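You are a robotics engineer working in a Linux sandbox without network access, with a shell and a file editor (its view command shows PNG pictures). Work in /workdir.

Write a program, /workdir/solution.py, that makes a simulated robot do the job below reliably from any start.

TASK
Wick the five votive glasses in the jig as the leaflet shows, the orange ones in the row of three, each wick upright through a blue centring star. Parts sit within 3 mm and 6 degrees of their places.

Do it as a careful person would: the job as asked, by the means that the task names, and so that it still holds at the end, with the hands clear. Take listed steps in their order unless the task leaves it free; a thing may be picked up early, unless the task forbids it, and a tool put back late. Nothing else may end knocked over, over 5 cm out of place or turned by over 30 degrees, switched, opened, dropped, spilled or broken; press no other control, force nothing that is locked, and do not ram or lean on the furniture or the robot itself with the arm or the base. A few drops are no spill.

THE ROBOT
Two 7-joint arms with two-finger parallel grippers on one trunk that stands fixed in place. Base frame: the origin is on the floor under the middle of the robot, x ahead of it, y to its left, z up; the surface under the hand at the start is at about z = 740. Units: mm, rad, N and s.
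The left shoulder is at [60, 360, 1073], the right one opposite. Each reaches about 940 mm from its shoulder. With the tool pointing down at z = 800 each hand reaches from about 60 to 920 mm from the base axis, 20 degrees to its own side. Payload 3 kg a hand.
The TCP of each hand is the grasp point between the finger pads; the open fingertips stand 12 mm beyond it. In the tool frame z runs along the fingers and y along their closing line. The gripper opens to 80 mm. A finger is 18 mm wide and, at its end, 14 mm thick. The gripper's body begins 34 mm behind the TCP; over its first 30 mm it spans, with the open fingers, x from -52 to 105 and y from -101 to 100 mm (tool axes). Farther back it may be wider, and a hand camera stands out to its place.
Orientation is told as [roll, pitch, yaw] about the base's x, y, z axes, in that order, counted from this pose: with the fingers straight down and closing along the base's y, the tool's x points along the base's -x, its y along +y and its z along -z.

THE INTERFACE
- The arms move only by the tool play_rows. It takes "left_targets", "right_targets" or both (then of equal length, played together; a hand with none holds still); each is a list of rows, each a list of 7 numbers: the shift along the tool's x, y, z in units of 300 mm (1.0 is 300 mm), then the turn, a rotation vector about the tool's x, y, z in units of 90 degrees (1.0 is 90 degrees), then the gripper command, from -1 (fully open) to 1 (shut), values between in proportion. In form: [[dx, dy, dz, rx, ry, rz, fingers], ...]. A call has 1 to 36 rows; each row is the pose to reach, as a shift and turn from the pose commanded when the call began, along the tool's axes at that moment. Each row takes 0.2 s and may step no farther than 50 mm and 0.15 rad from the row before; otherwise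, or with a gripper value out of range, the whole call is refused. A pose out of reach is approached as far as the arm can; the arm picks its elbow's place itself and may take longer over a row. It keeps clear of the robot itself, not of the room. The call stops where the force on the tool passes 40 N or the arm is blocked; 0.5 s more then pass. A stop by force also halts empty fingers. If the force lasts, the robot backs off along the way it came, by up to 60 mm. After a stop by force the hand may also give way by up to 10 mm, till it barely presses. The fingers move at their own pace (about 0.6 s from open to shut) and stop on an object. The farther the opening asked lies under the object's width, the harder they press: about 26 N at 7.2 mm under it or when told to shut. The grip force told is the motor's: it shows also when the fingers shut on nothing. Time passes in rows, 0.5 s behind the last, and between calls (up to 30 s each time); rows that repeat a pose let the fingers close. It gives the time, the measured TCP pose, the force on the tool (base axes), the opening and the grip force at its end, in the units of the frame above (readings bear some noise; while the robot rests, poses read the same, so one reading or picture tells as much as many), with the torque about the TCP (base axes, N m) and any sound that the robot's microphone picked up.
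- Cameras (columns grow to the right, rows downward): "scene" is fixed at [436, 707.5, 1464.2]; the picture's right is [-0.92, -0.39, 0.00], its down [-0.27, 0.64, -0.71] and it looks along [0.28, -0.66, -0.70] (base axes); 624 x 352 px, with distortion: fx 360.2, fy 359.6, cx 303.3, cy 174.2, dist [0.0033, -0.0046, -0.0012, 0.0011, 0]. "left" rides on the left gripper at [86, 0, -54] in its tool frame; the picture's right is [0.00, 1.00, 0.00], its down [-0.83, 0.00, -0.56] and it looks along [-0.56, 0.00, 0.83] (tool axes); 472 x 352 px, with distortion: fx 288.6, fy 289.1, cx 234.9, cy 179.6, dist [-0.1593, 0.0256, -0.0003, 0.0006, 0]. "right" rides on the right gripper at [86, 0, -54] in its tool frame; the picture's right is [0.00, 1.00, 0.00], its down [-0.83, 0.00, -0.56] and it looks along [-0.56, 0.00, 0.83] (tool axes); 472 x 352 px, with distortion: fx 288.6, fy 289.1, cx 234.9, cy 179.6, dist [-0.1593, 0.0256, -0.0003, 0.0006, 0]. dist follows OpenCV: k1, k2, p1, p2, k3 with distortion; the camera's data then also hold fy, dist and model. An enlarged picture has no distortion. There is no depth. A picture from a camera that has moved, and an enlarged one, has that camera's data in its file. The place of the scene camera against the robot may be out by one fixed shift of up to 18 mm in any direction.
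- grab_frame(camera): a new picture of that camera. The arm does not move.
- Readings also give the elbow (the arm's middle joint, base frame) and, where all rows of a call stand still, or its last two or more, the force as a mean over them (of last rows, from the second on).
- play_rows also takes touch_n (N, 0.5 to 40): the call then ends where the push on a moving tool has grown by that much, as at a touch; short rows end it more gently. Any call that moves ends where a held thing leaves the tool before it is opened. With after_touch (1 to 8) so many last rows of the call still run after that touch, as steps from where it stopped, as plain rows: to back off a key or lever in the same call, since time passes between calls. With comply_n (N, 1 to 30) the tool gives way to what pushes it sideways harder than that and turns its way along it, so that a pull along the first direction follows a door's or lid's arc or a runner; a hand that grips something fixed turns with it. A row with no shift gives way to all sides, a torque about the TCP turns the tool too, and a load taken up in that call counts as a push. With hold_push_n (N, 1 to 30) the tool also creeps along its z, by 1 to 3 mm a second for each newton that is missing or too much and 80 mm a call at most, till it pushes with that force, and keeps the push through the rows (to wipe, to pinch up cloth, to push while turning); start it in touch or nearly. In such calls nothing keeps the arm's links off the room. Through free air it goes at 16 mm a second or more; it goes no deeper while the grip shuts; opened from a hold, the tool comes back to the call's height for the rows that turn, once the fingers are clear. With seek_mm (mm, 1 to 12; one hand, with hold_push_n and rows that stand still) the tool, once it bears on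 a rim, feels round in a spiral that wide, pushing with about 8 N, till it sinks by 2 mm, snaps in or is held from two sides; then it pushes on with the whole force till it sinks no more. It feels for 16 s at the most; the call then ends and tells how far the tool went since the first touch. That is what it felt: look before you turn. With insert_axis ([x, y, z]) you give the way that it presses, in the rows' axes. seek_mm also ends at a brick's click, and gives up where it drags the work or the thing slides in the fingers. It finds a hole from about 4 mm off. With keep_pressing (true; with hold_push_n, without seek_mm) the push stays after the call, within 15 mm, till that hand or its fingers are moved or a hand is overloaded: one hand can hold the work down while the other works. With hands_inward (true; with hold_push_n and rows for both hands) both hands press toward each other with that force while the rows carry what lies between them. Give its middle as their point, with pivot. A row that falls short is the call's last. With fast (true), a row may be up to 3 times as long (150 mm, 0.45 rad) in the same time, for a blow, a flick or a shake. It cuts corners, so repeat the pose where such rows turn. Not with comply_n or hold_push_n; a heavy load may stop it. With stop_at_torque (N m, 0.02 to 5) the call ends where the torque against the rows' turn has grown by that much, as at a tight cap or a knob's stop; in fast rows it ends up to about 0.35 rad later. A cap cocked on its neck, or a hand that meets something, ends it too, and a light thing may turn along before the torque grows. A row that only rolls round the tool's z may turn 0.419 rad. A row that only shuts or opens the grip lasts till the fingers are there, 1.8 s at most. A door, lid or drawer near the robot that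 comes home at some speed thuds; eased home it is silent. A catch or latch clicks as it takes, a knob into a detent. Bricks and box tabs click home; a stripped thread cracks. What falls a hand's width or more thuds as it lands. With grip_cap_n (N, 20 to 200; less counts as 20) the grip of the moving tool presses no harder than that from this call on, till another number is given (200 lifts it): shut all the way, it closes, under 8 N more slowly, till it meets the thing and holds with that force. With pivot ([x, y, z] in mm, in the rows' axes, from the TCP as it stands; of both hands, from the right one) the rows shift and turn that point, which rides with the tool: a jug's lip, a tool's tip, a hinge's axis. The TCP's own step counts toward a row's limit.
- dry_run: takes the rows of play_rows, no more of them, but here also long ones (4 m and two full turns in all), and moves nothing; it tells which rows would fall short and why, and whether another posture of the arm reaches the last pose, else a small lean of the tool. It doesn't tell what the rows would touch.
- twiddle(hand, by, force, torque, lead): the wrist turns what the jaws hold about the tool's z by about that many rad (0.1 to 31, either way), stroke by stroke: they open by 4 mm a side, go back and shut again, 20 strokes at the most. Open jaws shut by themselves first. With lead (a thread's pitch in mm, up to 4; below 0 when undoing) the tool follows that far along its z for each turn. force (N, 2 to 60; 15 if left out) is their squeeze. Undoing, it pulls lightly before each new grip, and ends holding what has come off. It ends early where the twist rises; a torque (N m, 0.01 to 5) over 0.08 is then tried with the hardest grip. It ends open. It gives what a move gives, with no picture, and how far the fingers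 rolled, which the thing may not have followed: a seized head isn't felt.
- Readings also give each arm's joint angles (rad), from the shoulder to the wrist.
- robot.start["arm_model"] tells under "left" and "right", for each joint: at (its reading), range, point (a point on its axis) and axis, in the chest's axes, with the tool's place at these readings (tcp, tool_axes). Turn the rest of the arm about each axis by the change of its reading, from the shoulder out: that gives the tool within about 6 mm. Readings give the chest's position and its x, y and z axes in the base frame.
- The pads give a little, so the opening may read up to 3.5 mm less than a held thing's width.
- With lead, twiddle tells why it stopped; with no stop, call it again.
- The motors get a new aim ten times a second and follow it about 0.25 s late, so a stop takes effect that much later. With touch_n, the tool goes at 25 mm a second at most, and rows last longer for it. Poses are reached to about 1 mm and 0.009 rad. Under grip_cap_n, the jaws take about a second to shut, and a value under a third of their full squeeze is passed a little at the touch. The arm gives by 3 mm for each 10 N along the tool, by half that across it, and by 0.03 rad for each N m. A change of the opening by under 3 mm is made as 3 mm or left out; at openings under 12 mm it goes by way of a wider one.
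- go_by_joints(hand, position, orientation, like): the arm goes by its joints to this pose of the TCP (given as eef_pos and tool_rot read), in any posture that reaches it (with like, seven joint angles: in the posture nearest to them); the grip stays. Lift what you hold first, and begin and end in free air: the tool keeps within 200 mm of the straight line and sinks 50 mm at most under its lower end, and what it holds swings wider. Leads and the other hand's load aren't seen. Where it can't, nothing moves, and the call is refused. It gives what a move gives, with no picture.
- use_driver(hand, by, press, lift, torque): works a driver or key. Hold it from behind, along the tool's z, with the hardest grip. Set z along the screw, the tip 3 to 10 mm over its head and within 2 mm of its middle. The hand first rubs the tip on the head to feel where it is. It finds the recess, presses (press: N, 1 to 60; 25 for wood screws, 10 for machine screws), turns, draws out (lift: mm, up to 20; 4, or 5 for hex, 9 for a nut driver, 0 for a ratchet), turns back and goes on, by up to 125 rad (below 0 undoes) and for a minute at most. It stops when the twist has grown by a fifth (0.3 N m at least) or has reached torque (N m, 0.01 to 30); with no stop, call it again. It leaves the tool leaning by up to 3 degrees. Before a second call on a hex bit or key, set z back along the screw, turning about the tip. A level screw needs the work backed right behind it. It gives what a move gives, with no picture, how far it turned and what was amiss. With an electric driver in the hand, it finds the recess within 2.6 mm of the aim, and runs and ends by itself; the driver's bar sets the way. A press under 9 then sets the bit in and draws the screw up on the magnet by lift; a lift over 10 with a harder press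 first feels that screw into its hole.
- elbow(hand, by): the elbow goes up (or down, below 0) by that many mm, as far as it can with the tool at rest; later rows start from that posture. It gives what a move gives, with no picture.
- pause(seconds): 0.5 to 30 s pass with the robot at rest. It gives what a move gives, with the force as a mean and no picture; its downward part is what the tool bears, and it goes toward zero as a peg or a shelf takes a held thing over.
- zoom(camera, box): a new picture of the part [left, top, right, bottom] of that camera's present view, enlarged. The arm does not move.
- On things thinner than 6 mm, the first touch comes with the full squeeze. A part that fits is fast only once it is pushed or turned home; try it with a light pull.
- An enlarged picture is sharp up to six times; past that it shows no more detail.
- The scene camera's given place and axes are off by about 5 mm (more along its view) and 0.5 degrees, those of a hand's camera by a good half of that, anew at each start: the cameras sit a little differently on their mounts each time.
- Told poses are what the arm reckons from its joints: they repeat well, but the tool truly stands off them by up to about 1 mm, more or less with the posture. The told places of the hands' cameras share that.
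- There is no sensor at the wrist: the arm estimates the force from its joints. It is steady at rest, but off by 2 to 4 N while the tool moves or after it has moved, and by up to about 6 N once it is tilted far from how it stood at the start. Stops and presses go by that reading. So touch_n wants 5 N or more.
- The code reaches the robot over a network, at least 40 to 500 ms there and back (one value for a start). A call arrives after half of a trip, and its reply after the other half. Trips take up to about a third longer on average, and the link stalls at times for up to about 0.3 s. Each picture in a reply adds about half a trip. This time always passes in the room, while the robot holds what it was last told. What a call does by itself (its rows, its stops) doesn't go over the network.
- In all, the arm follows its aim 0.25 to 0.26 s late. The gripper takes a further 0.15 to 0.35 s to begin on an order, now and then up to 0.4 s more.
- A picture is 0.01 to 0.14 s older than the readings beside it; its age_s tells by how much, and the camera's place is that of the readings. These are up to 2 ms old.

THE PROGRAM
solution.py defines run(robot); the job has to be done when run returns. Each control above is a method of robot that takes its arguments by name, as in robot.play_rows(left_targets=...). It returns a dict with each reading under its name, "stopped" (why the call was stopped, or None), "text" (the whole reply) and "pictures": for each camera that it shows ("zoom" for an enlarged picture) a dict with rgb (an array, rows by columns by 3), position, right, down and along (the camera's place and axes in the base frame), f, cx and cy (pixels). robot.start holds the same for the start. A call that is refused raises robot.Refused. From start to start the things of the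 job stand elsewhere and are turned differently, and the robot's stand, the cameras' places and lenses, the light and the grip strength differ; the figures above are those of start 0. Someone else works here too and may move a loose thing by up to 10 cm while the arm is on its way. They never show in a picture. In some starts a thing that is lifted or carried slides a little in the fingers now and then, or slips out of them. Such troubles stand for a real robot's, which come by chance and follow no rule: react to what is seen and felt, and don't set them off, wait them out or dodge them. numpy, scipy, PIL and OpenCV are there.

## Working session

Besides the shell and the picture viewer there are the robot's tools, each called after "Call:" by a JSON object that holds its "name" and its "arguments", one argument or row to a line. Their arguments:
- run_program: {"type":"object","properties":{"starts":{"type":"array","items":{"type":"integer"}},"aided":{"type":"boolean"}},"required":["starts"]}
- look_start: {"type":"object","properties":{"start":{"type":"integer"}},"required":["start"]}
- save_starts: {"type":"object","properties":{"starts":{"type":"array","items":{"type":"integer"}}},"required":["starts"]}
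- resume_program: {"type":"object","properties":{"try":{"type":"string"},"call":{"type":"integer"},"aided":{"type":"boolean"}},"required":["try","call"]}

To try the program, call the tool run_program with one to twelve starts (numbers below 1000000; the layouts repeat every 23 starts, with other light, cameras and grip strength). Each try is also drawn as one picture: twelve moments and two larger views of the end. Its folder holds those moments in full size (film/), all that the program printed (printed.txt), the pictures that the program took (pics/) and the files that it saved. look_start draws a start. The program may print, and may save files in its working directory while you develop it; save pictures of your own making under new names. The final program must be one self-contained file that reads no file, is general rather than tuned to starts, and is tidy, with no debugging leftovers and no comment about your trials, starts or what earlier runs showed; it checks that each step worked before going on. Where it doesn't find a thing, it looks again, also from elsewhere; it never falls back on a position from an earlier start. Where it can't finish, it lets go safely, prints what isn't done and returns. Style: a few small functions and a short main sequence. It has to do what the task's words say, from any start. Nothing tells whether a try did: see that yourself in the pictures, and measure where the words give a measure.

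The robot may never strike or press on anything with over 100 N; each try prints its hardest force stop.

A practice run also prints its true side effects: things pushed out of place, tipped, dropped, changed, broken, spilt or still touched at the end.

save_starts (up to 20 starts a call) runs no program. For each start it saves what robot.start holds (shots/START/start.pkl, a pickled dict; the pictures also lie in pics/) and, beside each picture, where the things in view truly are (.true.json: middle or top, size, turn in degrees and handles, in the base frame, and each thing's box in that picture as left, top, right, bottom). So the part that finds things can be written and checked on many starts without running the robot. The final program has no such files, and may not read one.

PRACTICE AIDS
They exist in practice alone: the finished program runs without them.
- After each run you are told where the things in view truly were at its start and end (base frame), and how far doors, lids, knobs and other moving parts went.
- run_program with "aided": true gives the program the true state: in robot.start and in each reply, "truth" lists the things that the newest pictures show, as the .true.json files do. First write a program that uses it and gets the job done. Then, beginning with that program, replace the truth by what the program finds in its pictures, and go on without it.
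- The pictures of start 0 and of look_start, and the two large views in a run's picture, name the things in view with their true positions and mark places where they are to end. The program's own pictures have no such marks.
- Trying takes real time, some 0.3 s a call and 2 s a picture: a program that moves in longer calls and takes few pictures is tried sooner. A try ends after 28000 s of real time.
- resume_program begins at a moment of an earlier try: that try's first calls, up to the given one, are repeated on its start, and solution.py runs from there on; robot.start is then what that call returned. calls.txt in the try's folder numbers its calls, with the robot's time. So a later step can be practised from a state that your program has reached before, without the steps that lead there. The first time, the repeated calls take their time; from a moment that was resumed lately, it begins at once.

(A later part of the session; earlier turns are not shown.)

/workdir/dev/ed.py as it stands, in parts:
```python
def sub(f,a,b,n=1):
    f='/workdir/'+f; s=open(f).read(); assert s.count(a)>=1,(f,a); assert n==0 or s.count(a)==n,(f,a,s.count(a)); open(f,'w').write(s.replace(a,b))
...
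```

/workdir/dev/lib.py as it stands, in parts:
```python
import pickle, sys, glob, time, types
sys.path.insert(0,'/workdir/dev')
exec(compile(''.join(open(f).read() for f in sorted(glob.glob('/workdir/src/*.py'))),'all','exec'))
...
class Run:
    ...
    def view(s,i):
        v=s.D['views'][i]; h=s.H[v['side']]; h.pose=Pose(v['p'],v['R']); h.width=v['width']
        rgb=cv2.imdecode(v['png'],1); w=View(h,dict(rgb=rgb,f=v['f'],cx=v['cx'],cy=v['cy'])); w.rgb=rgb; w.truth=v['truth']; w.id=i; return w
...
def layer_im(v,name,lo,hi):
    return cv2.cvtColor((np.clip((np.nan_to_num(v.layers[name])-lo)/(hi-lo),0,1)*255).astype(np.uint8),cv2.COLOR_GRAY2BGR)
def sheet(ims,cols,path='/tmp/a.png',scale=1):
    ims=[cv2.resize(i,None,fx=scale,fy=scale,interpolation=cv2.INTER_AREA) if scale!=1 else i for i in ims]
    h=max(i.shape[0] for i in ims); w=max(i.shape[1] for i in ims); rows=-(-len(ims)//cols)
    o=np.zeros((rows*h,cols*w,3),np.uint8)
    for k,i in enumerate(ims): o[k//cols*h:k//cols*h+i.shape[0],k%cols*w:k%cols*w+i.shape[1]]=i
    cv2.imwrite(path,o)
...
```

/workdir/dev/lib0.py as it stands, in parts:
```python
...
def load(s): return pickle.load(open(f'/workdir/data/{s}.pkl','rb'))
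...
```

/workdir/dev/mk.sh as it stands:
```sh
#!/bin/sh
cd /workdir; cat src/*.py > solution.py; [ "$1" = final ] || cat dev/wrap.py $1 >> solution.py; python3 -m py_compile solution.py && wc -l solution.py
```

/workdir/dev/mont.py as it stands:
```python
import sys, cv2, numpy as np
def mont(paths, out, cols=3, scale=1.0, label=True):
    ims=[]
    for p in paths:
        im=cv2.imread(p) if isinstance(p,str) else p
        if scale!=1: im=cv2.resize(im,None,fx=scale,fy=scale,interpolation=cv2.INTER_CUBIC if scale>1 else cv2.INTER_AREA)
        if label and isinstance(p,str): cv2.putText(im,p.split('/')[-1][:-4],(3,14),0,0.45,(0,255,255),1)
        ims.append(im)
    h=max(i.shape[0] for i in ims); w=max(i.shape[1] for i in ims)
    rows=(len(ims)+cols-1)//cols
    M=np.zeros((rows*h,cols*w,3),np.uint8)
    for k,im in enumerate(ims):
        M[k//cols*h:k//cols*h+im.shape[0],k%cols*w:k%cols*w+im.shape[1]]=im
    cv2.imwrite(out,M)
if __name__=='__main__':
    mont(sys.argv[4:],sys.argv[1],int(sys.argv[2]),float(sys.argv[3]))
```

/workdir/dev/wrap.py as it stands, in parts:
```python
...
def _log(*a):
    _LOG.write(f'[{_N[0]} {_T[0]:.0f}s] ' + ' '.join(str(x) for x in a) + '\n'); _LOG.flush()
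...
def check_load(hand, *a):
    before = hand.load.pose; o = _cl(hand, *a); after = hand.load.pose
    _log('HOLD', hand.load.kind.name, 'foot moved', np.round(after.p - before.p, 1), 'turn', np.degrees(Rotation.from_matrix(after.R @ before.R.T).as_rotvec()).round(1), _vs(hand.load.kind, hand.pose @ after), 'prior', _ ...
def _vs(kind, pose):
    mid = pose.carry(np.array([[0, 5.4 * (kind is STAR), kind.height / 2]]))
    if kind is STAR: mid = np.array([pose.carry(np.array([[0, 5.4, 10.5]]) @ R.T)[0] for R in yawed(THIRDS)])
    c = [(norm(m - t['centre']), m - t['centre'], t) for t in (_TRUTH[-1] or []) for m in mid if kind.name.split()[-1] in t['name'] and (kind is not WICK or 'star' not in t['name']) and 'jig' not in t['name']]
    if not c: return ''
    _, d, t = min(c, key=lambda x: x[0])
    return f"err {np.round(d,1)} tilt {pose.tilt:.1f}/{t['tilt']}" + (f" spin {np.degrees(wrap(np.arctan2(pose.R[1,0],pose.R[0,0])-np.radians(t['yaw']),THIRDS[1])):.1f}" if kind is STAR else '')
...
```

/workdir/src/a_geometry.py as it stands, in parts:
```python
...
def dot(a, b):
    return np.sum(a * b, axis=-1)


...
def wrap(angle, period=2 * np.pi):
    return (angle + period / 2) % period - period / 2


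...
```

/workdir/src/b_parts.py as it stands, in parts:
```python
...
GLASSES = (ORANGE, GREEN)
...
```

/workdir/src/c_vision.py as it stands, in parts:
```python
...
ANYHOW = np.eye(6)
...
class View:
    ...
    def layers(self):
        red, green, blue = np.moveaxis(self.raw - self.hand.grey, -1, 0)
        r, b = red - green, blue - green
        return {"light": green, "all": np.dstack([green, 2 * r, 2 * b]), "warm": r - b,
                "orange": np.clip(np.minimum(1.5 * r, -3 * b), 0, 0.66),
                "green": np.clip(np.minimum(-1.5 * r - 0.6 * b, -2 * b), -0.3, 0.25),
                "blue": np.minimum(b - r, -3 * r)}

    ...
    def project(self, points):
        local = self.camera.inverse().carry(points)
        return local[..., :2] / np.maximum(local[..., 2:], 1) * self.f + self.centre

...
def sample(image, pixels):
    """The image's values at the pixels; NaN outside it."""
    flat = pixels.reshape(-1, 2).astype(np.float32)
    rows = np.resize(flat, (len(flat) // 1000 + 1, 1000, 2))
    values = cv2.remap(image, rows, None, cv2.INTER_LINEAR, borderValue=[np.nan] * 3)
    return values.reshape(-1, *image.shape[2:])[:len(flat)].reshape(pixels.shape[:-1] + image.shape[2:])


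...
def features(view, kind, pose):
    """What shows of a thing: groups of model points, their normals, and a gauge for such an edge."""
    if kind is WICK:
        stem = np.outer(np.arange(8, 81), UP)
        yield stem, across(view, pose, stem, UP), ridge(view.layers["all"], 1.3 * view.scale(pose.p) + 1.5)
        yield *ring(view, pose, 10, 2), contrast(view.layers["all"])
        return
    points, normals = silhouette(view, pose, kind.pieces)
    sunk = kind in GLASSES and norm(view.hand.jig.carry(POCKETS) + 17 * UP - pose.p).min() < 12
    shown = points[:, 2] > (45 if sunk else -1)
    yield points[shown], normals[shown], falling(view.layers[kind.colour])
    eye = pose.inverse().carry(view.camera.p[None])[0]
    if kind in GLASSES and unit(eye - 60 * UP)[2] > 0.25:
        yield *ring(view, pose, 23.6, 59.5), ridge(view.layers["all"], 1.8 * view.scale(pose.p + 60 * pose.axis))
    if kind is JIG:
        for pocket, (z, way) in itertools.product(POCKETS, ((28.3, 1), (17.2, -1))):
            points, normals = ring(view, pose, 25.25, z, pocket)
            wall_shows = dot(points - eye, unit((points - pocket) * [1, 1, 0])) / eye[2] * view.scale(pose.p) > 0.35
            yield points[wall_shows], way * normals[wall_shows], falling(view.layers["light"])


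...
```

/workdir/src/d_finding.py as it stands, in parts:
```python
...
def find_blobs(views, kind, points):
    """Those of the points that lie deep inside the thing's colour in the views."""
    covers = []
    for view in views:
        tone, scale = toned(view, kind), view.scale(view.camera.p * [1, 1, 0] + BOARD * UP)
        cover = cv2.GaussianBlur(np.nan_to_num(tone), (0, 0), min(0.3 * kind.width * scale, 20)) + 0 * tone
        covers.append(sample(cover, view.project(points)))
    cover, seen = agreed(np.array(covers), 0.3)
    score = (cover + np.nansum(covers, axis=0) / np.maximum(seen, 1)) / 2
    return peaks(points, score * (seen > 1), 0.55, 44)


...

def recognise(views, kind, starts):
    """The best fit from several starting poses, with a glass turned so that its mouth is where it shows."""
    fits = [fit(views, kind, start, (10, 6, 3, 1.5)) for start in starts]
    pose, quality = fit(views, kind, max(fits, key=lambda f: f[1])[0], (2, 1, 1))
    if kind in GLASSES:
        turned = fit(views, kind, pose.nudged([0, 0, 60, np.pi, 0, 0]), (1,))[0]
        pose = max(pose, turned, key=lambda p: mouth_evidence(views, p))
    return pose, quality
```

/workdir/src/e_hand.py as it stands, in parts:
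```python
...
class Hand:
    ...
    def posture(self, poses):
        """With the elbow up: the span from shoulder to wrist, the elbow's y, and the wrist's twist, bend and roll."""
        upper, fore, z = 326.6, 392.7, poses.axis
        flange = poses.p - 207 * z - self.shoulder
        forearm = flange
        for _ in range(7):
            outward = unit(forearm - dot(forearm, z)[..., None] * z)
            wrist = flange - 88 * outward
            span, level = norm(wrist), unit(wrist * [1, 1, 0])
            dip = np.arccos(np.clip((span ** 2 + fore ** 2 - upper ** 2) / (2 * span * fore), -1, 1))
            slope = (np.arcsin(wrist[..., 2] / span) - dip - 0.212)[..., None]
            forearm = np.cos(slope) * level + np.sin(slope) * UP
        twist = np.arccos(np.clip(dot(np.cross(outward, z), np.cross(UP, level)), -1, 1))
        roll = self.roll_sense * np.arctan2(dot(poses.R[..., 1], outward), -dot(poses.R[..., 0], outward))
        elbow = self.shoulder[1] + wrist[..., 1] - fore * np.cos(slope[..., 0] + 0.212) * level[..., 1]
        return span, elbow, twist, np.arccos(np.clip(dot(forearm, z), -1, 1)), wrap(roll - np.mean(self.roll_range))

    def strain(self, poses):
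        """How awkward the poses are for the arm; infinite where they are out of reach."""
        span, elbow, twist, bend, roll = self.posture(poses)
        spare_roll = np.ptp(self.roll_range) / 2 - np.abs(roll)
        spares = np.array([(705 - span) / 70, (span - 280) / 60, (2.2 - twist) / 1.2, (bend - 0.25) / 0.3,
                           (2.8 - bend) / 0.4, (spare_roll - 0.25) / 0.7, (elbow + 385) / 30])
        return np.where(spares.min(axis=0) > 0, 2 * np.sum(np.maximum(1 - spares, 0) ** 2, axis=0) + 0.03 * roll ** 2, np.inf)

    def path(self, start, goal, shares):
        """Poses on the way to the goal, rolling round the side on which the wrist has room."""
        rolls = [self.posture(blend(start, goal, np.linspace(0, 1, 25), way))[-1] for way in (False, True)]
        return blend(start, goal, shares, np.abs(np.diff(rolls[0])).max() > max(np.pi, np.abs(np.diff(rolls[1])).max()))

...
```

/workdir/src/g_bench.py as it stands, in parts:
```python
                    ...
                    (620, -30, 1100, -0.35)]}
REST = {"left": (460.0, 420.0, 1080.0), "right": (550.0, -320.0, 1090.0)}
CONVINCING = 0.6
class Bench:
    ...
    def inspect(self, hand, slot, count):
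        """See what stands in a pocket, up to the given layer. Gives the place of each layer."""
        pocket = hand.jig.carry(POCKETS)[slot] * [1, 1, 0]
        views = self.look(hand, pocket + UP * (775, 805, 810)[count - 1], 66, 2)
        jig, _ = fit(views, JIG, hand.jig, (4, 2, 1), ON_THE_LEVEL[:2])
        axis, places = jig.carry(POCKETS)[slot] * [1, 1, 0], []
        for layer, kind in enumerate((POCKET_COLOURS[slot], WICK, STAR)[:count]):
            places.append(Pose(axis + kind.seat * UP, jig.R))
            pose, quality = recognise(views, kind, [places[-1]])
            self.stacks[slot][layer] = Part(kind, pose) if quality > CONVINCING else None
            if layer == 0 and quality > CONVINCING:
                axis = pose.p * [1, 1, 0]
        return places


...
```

View /tmp/a.png

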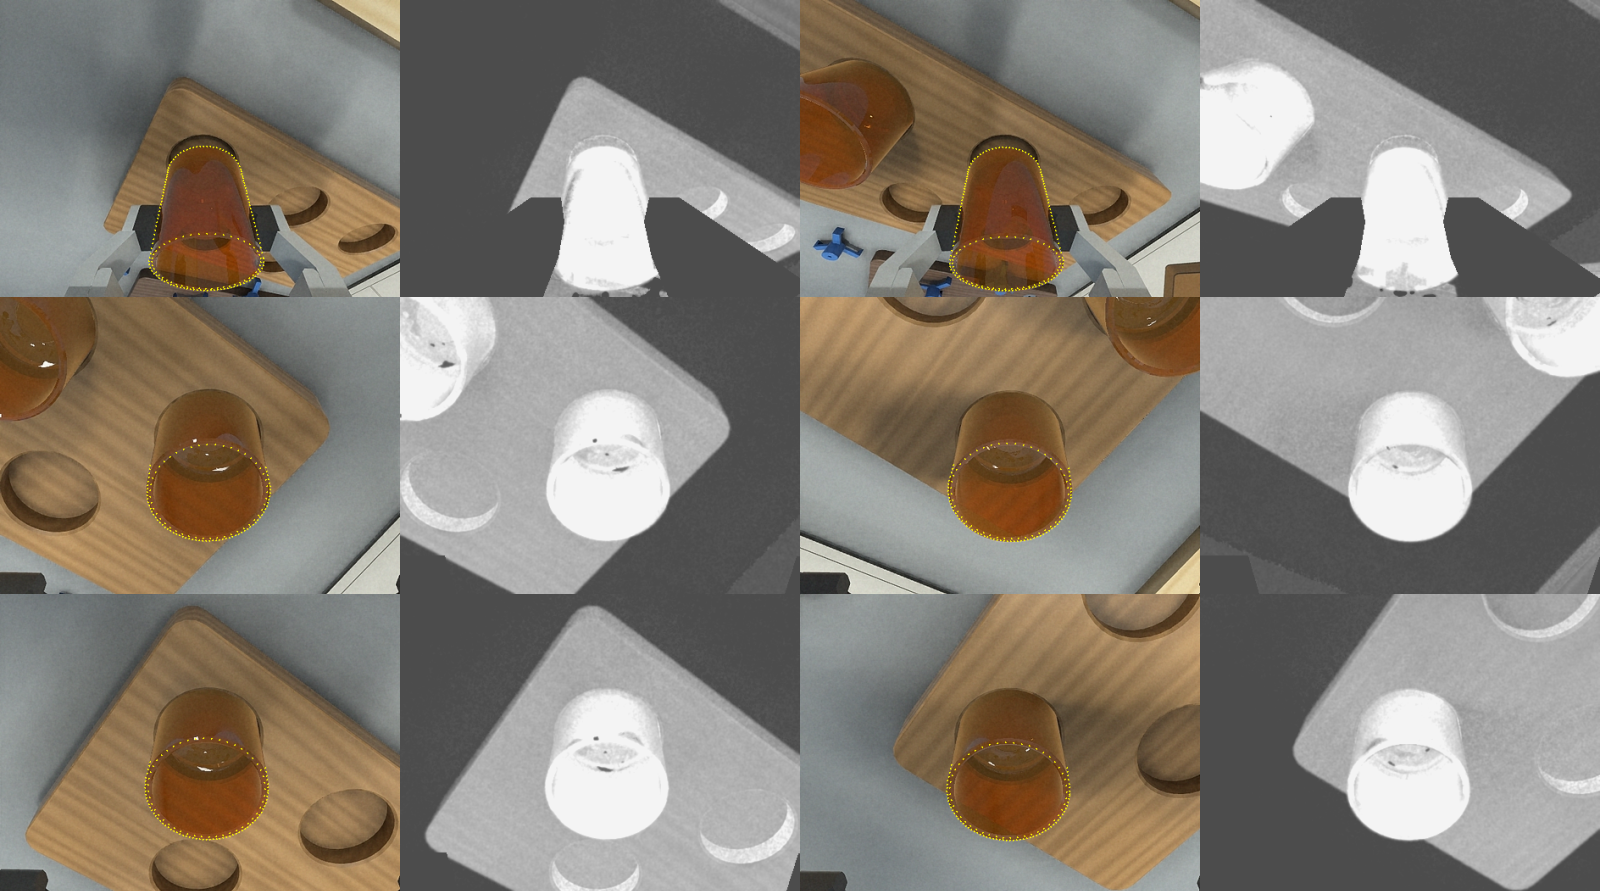

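```bash
cd /workdir && grep 'fit#.*jig' runs/013_start1/log.txt | tail -2 | cut -c1-70; cd dev; python3 - <<'EOF'
from lib import *
r=Run('013_start1'); n=len(r.D['views']); ims=[]
for i in range(n-10,n):
    v=r.view(i); u=v.project(np.array([[440,0,770.]]))[0]
    if 0<u[0]<472 and 0<u[1]<352:
        print(i,u,sample(v.layers['orange'],u[None])); ims+=[cv2.cvtColor(v.rgb,cv2.COLOR_RGB2BGR),layer_im(v,'orange',-0.3,0.7)]
sheet(ims,4,scale=0.8)
E=pickle.load(open('/workdir/runs/013_start3/data.pkl','rb'))['err']
print([(i,x[1],x[-1]) for i,x in enumerate(E) if x[-1]<-380])
EOF
grep '   \. \(play\|go_b\) r' ../runs/013_start3/log.txt | sed -e 's/F \[[^]]*\]//' -e 's/  */ /g' | awk '{print}' | sed -n '36,46p' | cut -c1-140
```

```text
[303 454s]   fit#146 jig v [88, 89, 90, 91, 92] [655.8 121.7 740. ] ax
[311 475s]   fit#168 jig v [98, 99] [655.9 121.6 740. ] ax[  0.   0. 1
93 [388.    79.42] [0.44]
97 [253.78  39.52] [0.18]
[(78, 'play_rows', -416.0)]
[108 168s] . play r 3 [439.7, 61.0, 781.5] [ 1. 70. 121.] w 61.9 q [ 1.3 1. -0.2 1.5 -0.7 1.5 -0.6] 
[109 170s] . play r 4 [439.7, 60.4, 825.4] [ 1. 70. 121.] w 61.9 q [ 1.3 0.9 -0.2 1.6 -0.7 1.5 -0.6] 
[110 171s] . play r 3 [439.7, 60.2, 844.6] [ 1. 70. 121.] w 61.9 q [ 1.3 0.8 -0.2 1.6 -0.7 1.6 -0.6] 
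[111 174s] . play r 12 [497.7, -138.9, 972.8] [-30. 14. 54.] w 61.9 q [ 1.1 0. -0.5 2.3 -0.7 1. 0.1] 
[112 176s] . go_b r 0 [497.9, -139.1, 972.7] [-30. 15. 54.] w 61.9 q [ 1.1 0. -0.5 2.3 -0.7 1. 0.1] 
[113 179s] . play r 11 [549.8, -320.2, 1089.2] [ 0. 0. -0.] w 61.9 q [ 0.9 -0.3 -0.8 2.2 -0.2 1.1 0.2] 
[114 180s] . go_b r 0 [550.2, -320.1, 1089.4] [ 0. 0. -0.] w 61.9 q [ 0.3 -0.2 -0.2 2.2 -0. 1.1 0.1] 
[133 209s] . play r 3 [549.9, -320.2, 1090.4] [ 0. 0. -0.] w 61.9 q [ 0.3 -0.2 -0.2 2.2 -0. 1.1 0.1] 
[145 224s] . play r 5 [560.2, -249.1, 1099.7] [-0. 20. -0.] w 80.0 q [ 0.3 0.1 -0.1 1.8 0.1 1.6 0.2] 
[147 226s] . play r 6 [690.1, -250.5, 1080.1] [ 0. 20. 0.] w 80.0 q [ 0.2 0.5 -0.1 1.2 0.1 1.7 0.1] 
[149 228s] . play r 6 [719.5, -299.9, 989.7] [ 0. -6. -0.] w 80.0 q [ 0.2 0.4 -0.2 1.8 0.1 0.9 0.1] 
```

View /tmp/a.png

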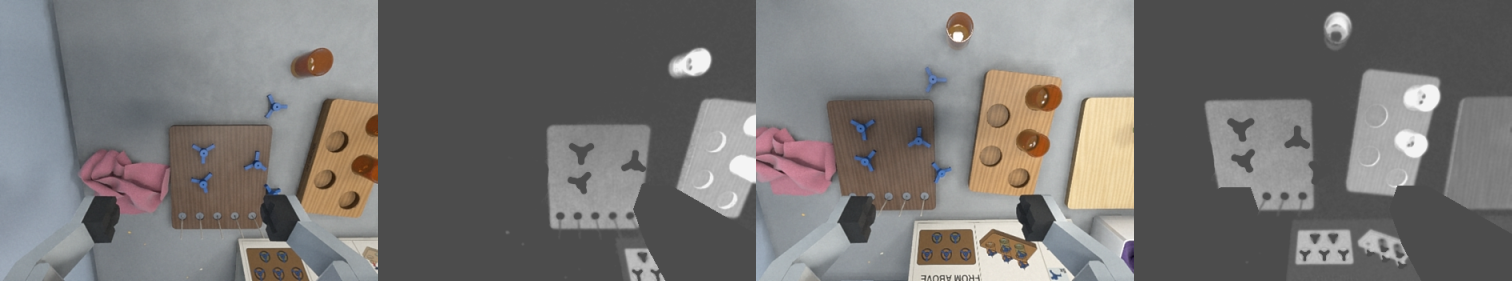

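```bash
cd /workdir && cat > /tmp/e8.py <<'EOF'
import sys; sys.path.insert(0,'/workdir/dev')
from ed import *
sub('src/e_hand.py', """        elbow = self.shoulder[1] + wrist[..., 1] - fore * np.cos(slope[..., 0] + 0.212) * level[..., 1]
""", """        ahead = dot(wrist, level) - fore * np.cos(slope[..., 0] + 0.212)
        elbow = self.shoulder[1] + np.minimum(ahead * level[..., 1], ahead - 82.5)
""")
sub('src/e_hand.py', "(elbow + 385) / 30", "(elbow + 392) / 30")
sub('src/e_hand.py', "the elbow's y, and", "the least y of the elbow, and")
sub('src/g_bench.py', '"right": (550.0, -320.0, 1090.0)', '"right": (620.0, -320.0, 1110.0)')
sub('src/d_finding.py', "score * (seen > 1), 0.55, 44)", "score * (seen > 1), 0.3, 44)")
sub('src/c_vision.py', "pose.p).min() < 12", "pose.p).min() < 6")
sub('src/d_finding.py', "def recognise(views, kind, starts):", "def recognise(views, kind, starts, freedom=ANYHOW):")
sub('src/d_finding.py', "(10, 6, 3, 1.5)) for", "(10, 6, 3, 1.5), freedom) for")
sub('src/d_finding.py', "[0], (2, 1, 1))", "[0], (2, 1, 1), freedom)")
sub('src/d_finding.py', "(1,))[0]", "(1,), freedom)[0]")
sub('src/g_bench.py', "recognise(views, kind, [places[-1]])", "recognise(views, kind, [places[-1]], ANYHOW[:3] if layer == 0 else ANYHOW)")
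sub('dev/wrap.py', "_vs(hand.load.kind, hand.pose @ before)); return o", "_vs(hand.load.kind, hand.pose @ before)); hand.load.pose = before if hand.load.kind in GLASSES else after; return o")
EOF
python3 /tmp/e8.py; dev/mk.sh
```

```text
1107 solution.py
```

Call:
{"name": "run_program", "arguments": {
  "starts": [1,3,4,6],
  "aided": true
}}

```text
start 1: the program ran to its end; ended at 459 s after 301 calls; force stops 1, the hardest at 43 N; side effects: none; picture: runs/014_start1/film.png
truly, at the start (base frame, mm): wicking jig middle [656.0, 122.0, 755.0], turned -7.0 degrees; votive glass middle [808.0, 323.0, 784.0], turned 8.0 degrees; votive wick middle [808.0, -83.0, 792.0], turned 90.0 degrees; wick centring star middle [745.0, -43.0, 761.0], turned -115.0 degrees; votive glass middle [739.0, 451.0, 784.0], turned -166.0 degrees; votive wick middle [808.0, -129.0, 792.0], turned 90.0 degrees; wick centring star middle [653.0, -88.0, 764.0], turned 87.0 degrees; votive glass middle [654.0, 299.0, 784.0], turned -106.0 degrees; votive wick middle [808.0, -175.0, 792.0], turned 90.0 degrees; wick centring star middle [705.0, -220.0, 765.0], turned 168.0 degrees; votive glass middle [657.0, 545.0, 777.0], turned 134.0 degrees; votive wick middle [808.0, -221.0, 792.0], turned 90.0 degrees; wick centring star middle [526.0, -48.0, 750.0], turned -1.0 degrees; votive glass middle [636.0, 428.0, 784.0], turned -115.0 degrees; votive wick middle [808.0, -267.0, 792.0], turned 90.0 degrees; wick centring star middle [634.0, -215.0, 764.0], turned -90.0 degrees
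truly, at the end (base frame, mm): wicking jig middle [656.0, 122.0, 755.0], turned -7.0 degrees; votive glass middle [444.0, -2.0, 830.0], turned -156.0 degrees; votive wick middle [808.0, -83.0, 792.0], turned 90.0 degrees; wick centring star middle [745.0, -43.0, 761.0], turned -115.0 degrees; votive glass middle [441.0, -1.0, 770.0], turned 136.0 degrees; votive wick middle [808.0, -129.0, 792.0], turned 90.0 degrees; wick centring star middle [653.0, -88.0, 764.0], turned 87.0 degrees; votive glass middle [567.0, 170.0, 786.0], turned -116.0 degrees; votive wick middle [808.0, -175.0, 792.0], turned 90.0 degrees; wick centring star middle [705.0, -220.0, 765.0], turned 168.0 degrees; votive glass middle [657.0, 546.0, 777.0], turned 134.0 degrees; votive wick middle [808.0, -221.0, 792.0], turned 90.0 degrees; wick centring star middle [526.0, -48.0, 750.0], turned -1.0 degrees; votive glass middle [636.0, 428.0, 784.0], turned -115.0 degrees; votive wick middle [808.0, -267.0, 792.0], turned 90.0 degrees; wick centring star middle [634.0, -215.0, 764.0], turned -90.0 degrees
the orange glass did not go down all the way
the orange glass is not where it was seen
the orange glass did not go down all the way
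the orange glass is not where it was seen
the orange glass is not where it was seen
CRASH any recoveries')
                           ^^^^^^^^^^^^^^^^^^^^^^^^^^^^^^^^^^^^^^^^^
RuntimeError: too many recoveries

start 3: the program ran to its end; ended at 827 s after 539 calls; force stops 0; side effects: none; picture: runs/014_start3/film.png
truly, at the start (base frame, mm): wicking jig middle [662.0, 83.0, 755.0], turned 1.0 degrees; votive glass middle [690.0, 305.0, 784.0], turned -36.0 degrees; votive wick middle [758.0, -83.0, 792.0], turned 90.0 degrees; wick centring star middle [674.0, -100.0, 764.0], turned -90.0 degrees; votive glass middle [622.0, 584.0, 765.0], turned 5.0 degrees; votive wick middle [758.0, -129.0, 792.0], turned 90.0 degrees; wick centring star middle [674.0, -175.0, 765.0], turned -90.0 degrees; votive glass middle [608.0, 225.0, 765.0], turned -174.0 degrees; votive wick middle [758.0, -175.0, 792.0], turned 90.0 degrees; wick centring star middle [674.0, -250.0, 764.0], turned -90.0 degrees; votive glass middle [603.0, 446.0, 784.0], turned -24.0 degrees; votive wick middle [758.0, -221.0, 792.0], turned 90.0 degrees; wick centring star middle [584.0, -135.0, 764.0], turned -90.0 degrees; votive glass middle [496.0, 428.0, 777.0], turned -8.0 degrees; votive wick middle [758.0, -267.0, 792.0], turned 90.0 degrees; wick centring star middle [593.0, -231.0, 764.0], turned -136.0 degrees
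truly, at the end (base frame, mm): wicking jig middle [662.0, 83.0, 755.0], turned 1.0 degrees; votive glass middle [755.0, 120.0, 786.0], turned -27.0 degrees; votive wick middle [758.0, -83.0, 792.0], turned 90.0 degrees; wick centring star middle [674.0, -100.0, 764.0], turned -90.0 degrees; votive glass middle [661.0, 119.0, 786.0], turned 5.0 degrees; votive wick middle [758.0, -129.0, 792.0], turned 90.0 degrees; wick centring star middle [674.0, -175.0, 765.0], turned -90.0 degrees; votive glass middle [568.0, 118.0, 786.0], turned 164.0 degrees; votive wick middle [758.0, -175.0, 792.0], turned 90.0 degrees; wick centring star middle [674.0, -250.0, 764.0], turned -90.0 degrees; votive glass middle [710.0, 44.0, 786.0], turned -104.0 degrees; votive wick middle [758.0, -221.0, 792.0], turned 90.0 degrees; wick centring star middle [584.0, -135.0, 764.0], turned -90.0 degrees; votive glass middle [615.0, 42.0, 786.0], turned -149.0 degrees; votive wick middle [758.0, -267.0, 792.0], turned 90.0 degrees; wick centring star middle [593.0, -231.0, 764.0], turned -136.0 degrees
the orange glass is not where it was seen
the green glass did not go down all the way
the green glass did not go down all the way
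the green glass did not go down all the way
CRASH                                            ~~~~^^^^^^^^^^
IndexError: index 33 is out of bounds for axis 0 with size 33

start 4: the program ran to its end; ended at 483 s after 323 calls; force stops 0; side effects: none; picture: runs/014_start4/film.png
truly, at the start (base frame, mm): wicking jig middle [628.0, 115.0, 755.0], turned -90.0 degrees; votive glass middle [732.0, 397.0, 784.0], turned -88.0 degrees; votive wick middle [758.0, -83.0, 792.0], turned 90.0 degrees; wick centring star middle [809.0, -141.0, 755.0], turned -170.0 degrees; votive glass middle [755.0, 475.0, 784.0], turned -13.0 degrees; votive wick middle [758.0, -129.0, 792.0], turned 90.0 degrees; wick centring star middle [663.0, -92.0, 764.0], turned 114.0 degrees; votive glass middle [751.0, 225.0, 765.0], turned 179.0 degrees; votive wick middle [758.0, -175.0, 792.0], turned 90.0 degrees; wick centring star middle [701.0, -230.0, 765.0], turned 117.0 degrees; votive glass middle [628.0, 528.0, 784.0], turned -153.0 degrees; votive wick middle [758.0, -221.0, 792.0], turned 90.0 degrees; wick centring star middle [584.0, -135.0, 764.0], turned -90.0 degrees; votive glass middle [513.0, 381.0, 784.0], turned 44.0 degrees; votive wick middle [758.0, -267.0, 792.0], turned 90.0 degrees; wick centring star middle [570.0, -255.0, 764.0], turned -76.0 degrees
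truly, at the end (base frame, mm): wicking jig middle [628.0, 115.0, 755.0], turned -90.0 degrees; votive glass middle [664.0, 209.0, 786.0], turned 124.0 degrees; votive wick middle [758.0, -83.0, 792.0], turned 90.0 degrees; wick centring star middle [809.0, -141.0, 755.0], turned -170.0 degrees; votive glass middle [664.0, 116.0, 786.0], turned -135.0 degrees; votive wick middle [758.0, -129.0, 792.0], turned 90.0 degrees; wick centring star middle [663.0, -92.0, 764.0], turned 114.0 degrees; votive glass middle [751.0, 225.0, 765.0], turned 179.0 degrees; votive wick middle [758.0, -175.0, 792.0], turned 90.0 degrees; wick centring star middle [701.0, -230.0, 765.0], turned 117.0 degrees; votive glass middle [628.0, 528.0, 784.0], turned -153.0 degrees; votive wick middle [758.0, -221.0, 792.0], turned 90.0 degrees; wick centring star middle [584.0, -135.0, 764.0], turned -90.0 degrees; votive glass middle [513.0, 381.0, 784.0], turned 44.0 degrees; votive wick middle [758.0, -267.0, 792.0], turned 90.0 degrees; wick centring star middle [570.0, -255.0, 764.0], turned -76.0 degrees
the orange glass did not go down all the way
the orange glass did not go down all the way
no hand can take the orange glass
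no hand can take the orange glass
no hand can take the orange glass
CRASH any recoveries')
                           ^^^^^^^^^^^^^^^^^^^^^^^^^^^^^^^^^^^^^^^^^
RuntimeError: too many recoveries

start 6: the program ran to its end; ended at 534 s after 332 calls; force stops 0; side effects: none; picture: runs/014_start6/film.png
truly, at the start (base frame, mm): wicking jig middle [698.0, 136.0, 755.0], turned 9.0 degrees; votive glass middle [802.0, 329.0, 784.0], turned -139.0 degrees; votive wick middle [807.0, -68.0, 792.0], turned 90.0 degrees; wick centring star middle [745.0, -64.0, 765.0], turned -179.0 degrees; votive glass middle [832.0, 450.0, 784.0], turned -159.0 degrees; votive wick middle [807.0, -114.0, 792.0], turned 90.0 degrees; wick centring star middle [687.0, -161.0, 765.0], turned 180.0 degrees; votive glass middle [714.0, 333.0, 784.0], turned 25.0 degrees; votive wick middle [807.0, -160.0, 792.0], turned 90.0 degrees; wick centring star middle [723.0, -235.0, 764.0], turned -90.0 degrees; votive glass middle [677.0, 591.0, 765.0], turned 177.0 degrees; votive wick middle [807.0, -206.0, 792.0], turned 90.0 degrees; wick centring star middle [554.0, -40.0, 755.0], turned 70.0 degrees; votive glass middle [506.0, 327.0, 765.0], turned 95.0 degrees; votive wick middle [807.0, -252.0, 792.0], turned 90.0 degrees; wick centring star middle [630.0, -235.0, 764.0], turned -111.0 degrees
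truly, at the end (base frame, mm): wicking jig middle [698.0, 136.0, 755.0], turned 9.0 degrees; votive glass middle [693.0, 172.0, 786.0], turned 150.0 degrees; votive wick middle [807.0, -68.0, 792.0], turned 90.0 degrees; wick centring star middle [745.0, -64.0, 765.0], turned -179.0 degrees; votive glass middle [784.0, 187.0, 786.0], turned 136.0 degrees; votive wick middle [807.0, -114.0, 792.0], turned 90.0 degrees; wick centring star middle [687.0, -161.0, 765.0], turned 180.0 degrees; votive glass middle [599.0, 156.0, 786.0], turned 10.0 degrees; votive wick middle [807.0, -160.0, 792.0], turned 90.0 degrees; wick centring star middle [723.0, -235.0, 764.0], turned -90.0 degrees; votive glass middle [658.0, 88.0, 786.0], turned -168.0 degrees; votive wick middle [807.0, -206.0, 792.0], turned 90.0 degrees; wick centring star middle [554.0, -40.0, 755.0], turned 70.0 degrees; votive glass middle [506.0, 327.0, 765.0], turned 95.0 degrees; votive wick middle [807.0, -252.0, 792.0], turned 90.0 degrees; wick centring star middle [630.0, -235.0, 764.0], turned -111.0 degrees
no hand can take the orange glass
the green glass is not where it was seen
CRASH ols/robot_link.py", line 53, in _answer
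Refused: it found no way there; nothing moved
```

```bash
cd /workdir && cat >> dev/wrap.py <<'EOF'
def print(*a): _log('PRINT', *a)
EOF
for s in 1 3 4 6; do echo == $s; dev/lg 014_start$s | grep 'HOLD\|STOP\|TROUBLE in adv\|PICK\|text' | sed -e 's/STOP stopped in//' -e 's/hand): the force.*/touch/' -e 's/ax\[[^]]*\]//g' -e 's/foot moved//' -e 's/ glass//' | cut -c1-175 | head -36; done
```

```text
== 1
[61 96s] PICK left orange [654.1 298.6 754.3]  yaw-27.6 tool [654 298.6 796.3]  yaw122.4 theta 0
[70 110s] HOLD orange  [-1.6 0 0.8] turn [0 -5.7 -0 ] err [-0.6 0.5 -0.9] tilt 5.6/0 prior err [-0 -0.8 0 ] tilt 0.1/0
[95 147s] PICK left orange [739.2 450.7 754.6]  yaw14.4 tool [739 450.6 796.6]  yaw149.4 theta 0
[104 162s] HOLD orange  [0.6 -0 1 ] turn [-0 1.3 0 ] err [0 -0.2 0 ] tilt 1.7/1 prior err [-0 -0.1 1 ] tilt 0.4/1
[106 166s]  play l 11 [660.8, 156.7, 810.3] [0 -0 -67] w 49.8 F [-0.7, -0.3, 2.8] {'touch_n': 9.0}  row 8 (left touch
[106 166s] !! TROUBLE in advance the orange did not go down all the way
[110 169s] HOLD orange  [1.4 0 0.5] turn [-0 -1.8 0 ] err [-1.4 1.8 1 ] tilt 2.0/0 prior err [-0.5 -0.4 1.5] tilt 0.2/0
[115 176s] HOLD orange  [-0.8 0 1.2] turn [-0 -0.3 -0 ] err [-0.7 -1.3 0.3] tilt 0.3/0 prior err [-0.7 -0.7 1.5] tilt 0.1/0
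[160 245s] !! TROUBLE in advance the orange is not where it was seen
[200 306s] PICK left orange [808.3 322.8 753.9]  yaw-29.0 tool [807.6 322.9 798.8]  yaw-178.9 theta 10
[211 324s] HOLD orange  [1.5 0 -0.7] turn [0 1.6 -0 ] err [0.3 -0.6 -0.1] tilt 1.5/0 prior err [0.2 -1.4 -0.5] tilt 0.2/0
[213 328s]  play l 11 [660.8, 156.9, 812.0] [-0 -10 -97] w 49.3 F [-0.9, 0.4, 2.8] {'touch_n': 9.0}  row 10 (left touch
[213 328s] !! TROUBLE in advance the orange did not go down all the way
[217 331s] HOLD orange  [1 0 -0.1] turn [-0 -1.4 -0 ] err [-0.1 0.4 -0 ] tilt 1.1/1 prior err [-0.3 -1.3 0 ] tilt 0.4/1
[221 339s]  play l 4 [444.9, -2.1, 840.3] [0 -10 -165] w 49.0 F [-0.3, 0.1, 3.6]  row 4 (left touch
[263 402s] !! TROUBLE in advance the orange is not where it was seen
[301 459s] !! TROUBLE in advance the orange is not where it was seen
== 3
[72 115s] PICK right orange [605.1 254.4 766.4]  yaw-174.5 tool [609.5 212.7 765.9]  yaw-81.8 theta 70
[84 135s] HOLD orange  [-1.1 0 -0.7] turn [-0 0 0] err [-0.1 0.8 -1 ] tilt 0.1/1 prior err [0.4 -0.1 -0.2] tilt 0.1/1
[108 172s] PICK left orange [440.9 61.5 741.3]  yaw45.9 tool [440.8 61.5 783.3]  yaw120.9 theta 10
[117 187s] HOLD orange  [-1.5 -0 -0.1] turn [0 -6.6 0 ] err [0.5 2.6 1.2] tilt 6.6/0 prior err [0.5 0.6 1.6] tilt 0.0/0
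[142 225s] PICK left orange [625.1 554.9 767.5]  yaw-174.4 tool [621.2 596.7 767 ]  yaw-83.6 theta 40
[156 253s] HOLD orange  [-4.6 -0 2.2] turn [-0 -2.2 0 ] err [-0.1 -0.7 1.4] tilt 2.4/1 prior err [1.7 2.5 0.1] tilt 0.3/1
[158 256s]  play l 7 [440.4, 219.8, 782.0] [0 -40 -120] w 49.8 F [2.2, 0.5, 1.4] {'touch_n': 9.0}  row 7 (left touch
[173 280s] PICK left orange [439.5 217.9 741.2]  yaw-33.5 tool [439.5 217.9 783.2]  yaw161.5 theta 10
[181 292s] HOLD orange  [-0.2 -0 1.1] turn [0 0.7 -0 ] err [0.6 -0.5 -0 ] tilt 0.3/1 prior err [0.5 -0.1 1.1] tilt 0.5/1
[205 328s] !! TROUBLE in advance the orange is not where it was seen
[247 393s] PICK left orange [690.4 306.1 755.5]  yaw-22.8 tool [690.3 306.3 797.5]  yaw127.2 theta 0
[256 407s] HOLD orange  [0.4 0 0.9] turn [0 1.7 -0 ] err [2 0.5 0.2] tilt 2.0/1 prior err [1.6 0.8 1.1] tilt 0.3/1
[280 443s] PICK left green [509.1 428.2 751.2]  yaw-11.8 tool [491.7 428.1 789.4]  yaw-176.2 theta 30
[291 463s] HOLD green  [-1.1 0 2 ] turn [-0 1.4 0 ] err [-0.3 -1.6 -0.8] tilt 1.1/0 prior err [-0.1 -0.9 1.5] tilt 0.3/0
[293 466s]  play l 11 [616.8, 41.9, 810.4] [-0 30 -104] w 48.9 F [-1.8, 2.1, 2.9] {'touch_n': 9.0}  row 9 (left touch
[293 466s] !! TROUBLE in advance the green did not go down all the way
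[297 470s] HOLD green  [-0.8 0 2.4] turn [-0 1.8 0 ] err [0.5 -0.6 -1.6] tilt 2.2/0 prior err [0.6 -0.2 0.9] tilt 0.4/0
[301 474s] HOLD green  [-0.9 -0 2.1] turn [0 1.6 -0 ] err [-0.3 -0.6 -0.6] tilt 1.5/0 prior err [0.1 -0.2 1.7] tilt 0.3/0
[346 541s] PICK left green [440.5 -19.9 741.5]  yaw-15.5 tool [440.5 -19.8 783.5]  yaw89.5 theta 10
[355 555s] HOLD green  [-1.9 -0 1.4] turn [0 0.9 -0 ] err [1.3 -1.3 -0.5] tilt 0.7/0 prior err [1.3 0.9 1.2] tilt 0.2/0
[357 558s]  play l 11 [616.9, 42.5, 811.0] [0 10 -89] w 48.9 F [-0.1, 3.3, 1.9] {'touch_n': 9.0}  row 8 (left touch
[357 558s] !! TROUBLE in advance the green did not go down all the way
[361 562s] HOLD green  [-1.3 0 0.8] turn [-0 0.6 0 ] err [1.3 -0.1 0.8] tilt 0.8/0 prior err [1.3 1.4 1.8] tilt 0.3/0
[365 566s] HOLD green  [-1.6 0 0.6] turn [-0 -0.1 0 ] err [0.8 -0.9 1.3] tilt 0.4/0 prior err [1.2 0.5 2.1] tilt 0.4/0
[411 636s] PICK left green [440.2 -21.2 741.6]  yaw-26.3 tool [440.1 -21.1 783.6]  yaw78.7 theta 10
[420 650s] HOLD green  [-0.8 -0 1.9] turn [0 0.8 -0 ] err [1.5 -0.4 -0.6] tilt 0.9/0 prior err [1.5 0.5 1.4] tilt 0.3/0
[444 685s] PICK left green [603.4 447 755.4]  yaw14.2 tool [603.3 447.1 797.4]  yaw149.2 theta 0
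[454 702s] HOLD green  [-0.3 -0 0.7] turn [-0 0.6 -0 ] err [1 0.6 0.5] tilt 0.5/0 prior err [0.8 1.2 1.2] tilt 0.2/0
[456 705s]  play l 11 [711.1, 44.0, 810.2] [-0 0 -74] w 49.4 F [0.5, 2.4, 2.2] {'touch_n': 9.0}  row 8 (left touch
[456 705s] !! TROUBLE in advance the green did not go down all the way
[460 709s] HOLD green  [0.1 0 0.6] turn [0 0.7 -0 ] err [0.3 0.7 0.5] tilt 1.0/1 prior err [0.3 1.1 1.1] tilt 0.3/1
[464 714s] HOLD green  [-0.2 0 0.7] turn [-0 0.2 0 ] err [1.1 -0.1 0.9] tilt 0.3/1 prior err [1 0.3 1.6] tilt 0.3/1
[511 781s] PICK left green [439.3 -20.8 741.4]  yaw-23.1 tool [439.3 -20.7 783.4]  yaw81.9 theta 10
[520 797s] HOLD green  [-0.4 0 1.2] turn [0 0.5 -0 ] err [-0.2 0.1 0.4] tilt 0.4/0 prior err [0 0.5 1.6] tilt 0.1/0
== 4
[62 94s] PICK left orange [731.9 396.7 754.1]  yaw24.3 tool [731.8 396.8 796.1]  yaw-155.7 theta 10
[76 117s] HOLD orange  [-1.1 0 1 ] turn [0 -2 0] err [0.4 0.6 -0.7] tilt 1.9/1 prior err [0.4 0.7 0.1] tilt 0.3/1
[78 121s]  play l 11 [664.4, 209.1, 808.7] [0 -10 -90] w 49.8 F [-1.1, 1.8, -1.1] {'touch_n': 9.0}  row 9 (left touch
[78 121s] !! TROUBLE in advance the orange did not go down all the way
[82 124s] HOLD orange  [7 0 -1.8] turn [0 23.6 -0 ] err [-0.2 -4.3 -2.5] tilt 23.3/0 prior err [-0.2 0.5 -0.6] tilt 0.4/0
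[87 131s] HOLD orange  [-3.4 0 2.4] turn [-0 -5.5 0 ] err [-0.4 -0.4 -2 ] tilt 5.5/0 prior err [0.4 0.1 -0.1] tilt 0.0/0
[132 199s] PICK left orange [439.8 -39.9 740.3]  yaw-11.5 tool [439.8 -39.7 782.3]  yaw78.6 theta 10
[141 214s] HOLD orange  [3.7 -0 2.3] turn [-0 13.8 0 ] err [1.3 -3.2 -1.8] tilt 14.0/1 prior err [0.5 -0.2 0.7] tilt 0.3/1
[166 251s] PICK left orange [755.8 474.8 753.8]  yaw24.2 tool [755.6 474.8 795.8]  yaw174.2 theta 10
[178 271s] HOLD orange  [-1.7 0 0.3] turn [-0 -3.2 -0 ] err [-0.1 0.3 -0.9] tilt 3.3/0 prior err [-0.1 0.3 -0.9] tilt 0.0/0
[180 275s]  play l 11 [664.7, 115.2, 807.6] [-0 -10 -90] w 49.4 F [-1.3, 0.6, -0.6] {'touch_n': 9.0}  row 10 (left touch
[180 275s] !! TROUBLE in advance the orange did not go down all the way
[184 279s] HOLD orange  [-3.9 0 1.1] turn [0 -10.6 0 ] err [-0.3 1.5 -1.8] tilt 10.6/0 prior err [-0.2 -0 -0.9] tilt 0.2/0
[189 285s] HOLD orange  [-3.3 0 1.1] turn [-0 -5.7 -0 ] err [-0.9 -0.1 -1.4] tilt 5.7/0 prior err [-0.5 0.2 -0.7] tilt 0.1/0
[233 351s] PICK left orange [441 -40.6 739.9]  yaw-51.1 tool [440.9 -40.4 781.9]  yaw84.0 theta 10
[242 365s] HOLD orange  [3.9 0 2.4] turn [-0 13.1 0 ] err [1.1 -2.8 -1.7] tilt 12.9/0 prior err [0.4 -0.3 0.8] tilt 0.2/0
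[257 385s] !! TROUBLE in advance no hand can take the orange
[291 435s] !! TROUBLE in advance no hand can take the orange
[323 483s] !! TROUBLE in advance no hand can take the orange
== 6
[65 108s] PICK left orange [713.4 333.2 754.9]  yaw25.0 tool [713.2 333.3 796.9]  yaw130.0 theta 0
[74 122s] HOLD orange  [0.1 -0 1.4] turn [0 2 0] err [0.3 -0.1 -0.6] tilt 2.0/0 prior err [-0.1 0.8 0.8] tilt 0.1/0
[97 158s] PICK left orange [801.5 329.3 754.8]  yaw6.0 tool [801 329.3 796.8]  yaw-174.0 theta 0
[106 171s] HOLD orange  [-0.9 0 1.2] turn [-0 1.6 -0 ] err [0.5 -0.3 -0.3] tilt 1.5/1 prior err [-0.3 1.3 0.9] tilt 0.2/1
[131 209s] !! TROUBLE in advance no hand can take the orange
[172 278s] PICK left orange [831.7 450.4 754.8]  yaw13.7 tool [828.7 451.1 798.7]  yaw163.6 theta 50
[187 306s] HOLD orange  [-1.1 0 1.7] turn [-0 -0.6 0 ] err [0 -0.8 1 ] tilt 0.7/1 prior err [-0.2 0.8 1.3] tilt 0.2/1
[215 348s] PICK left green [675.2 561.4 766.9]  yaw-1.7 tool [676.8 603.4 766.9]  yaw83.3 theta 50
[229 374s] HOLD green  [-5.9 0 -12.2] turn [0 -15.1 0 ] err [-3.4 -4.9 2 ] tilt 14.9/0 prior err [-0.7 -0.3 -0.3] tilt 0.4/0
[248 402s] PICK left green [500.8 21 740.3]  yaw-109.1 tool [500.7 21.1 782.3]  yaw100.9 theta 0
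[256 415s] HOLD green  [-0.7 0 1.1] turn [-0 0.7 0 ] err [0.2 -0.4 -0.9] tilt 0.5/0 prior err [-0.3 0.6 0.2] tilt 0.2/0
[280 452s] !! TROUBLE in advance the green is not where it was seen
[331 534s] text: ['right hand out of reach, approached as far as the arm can: row 9 (row 9: the arm would meet the other arm; short by 4.0 mm and 0.105 rad)', "right joints al
```

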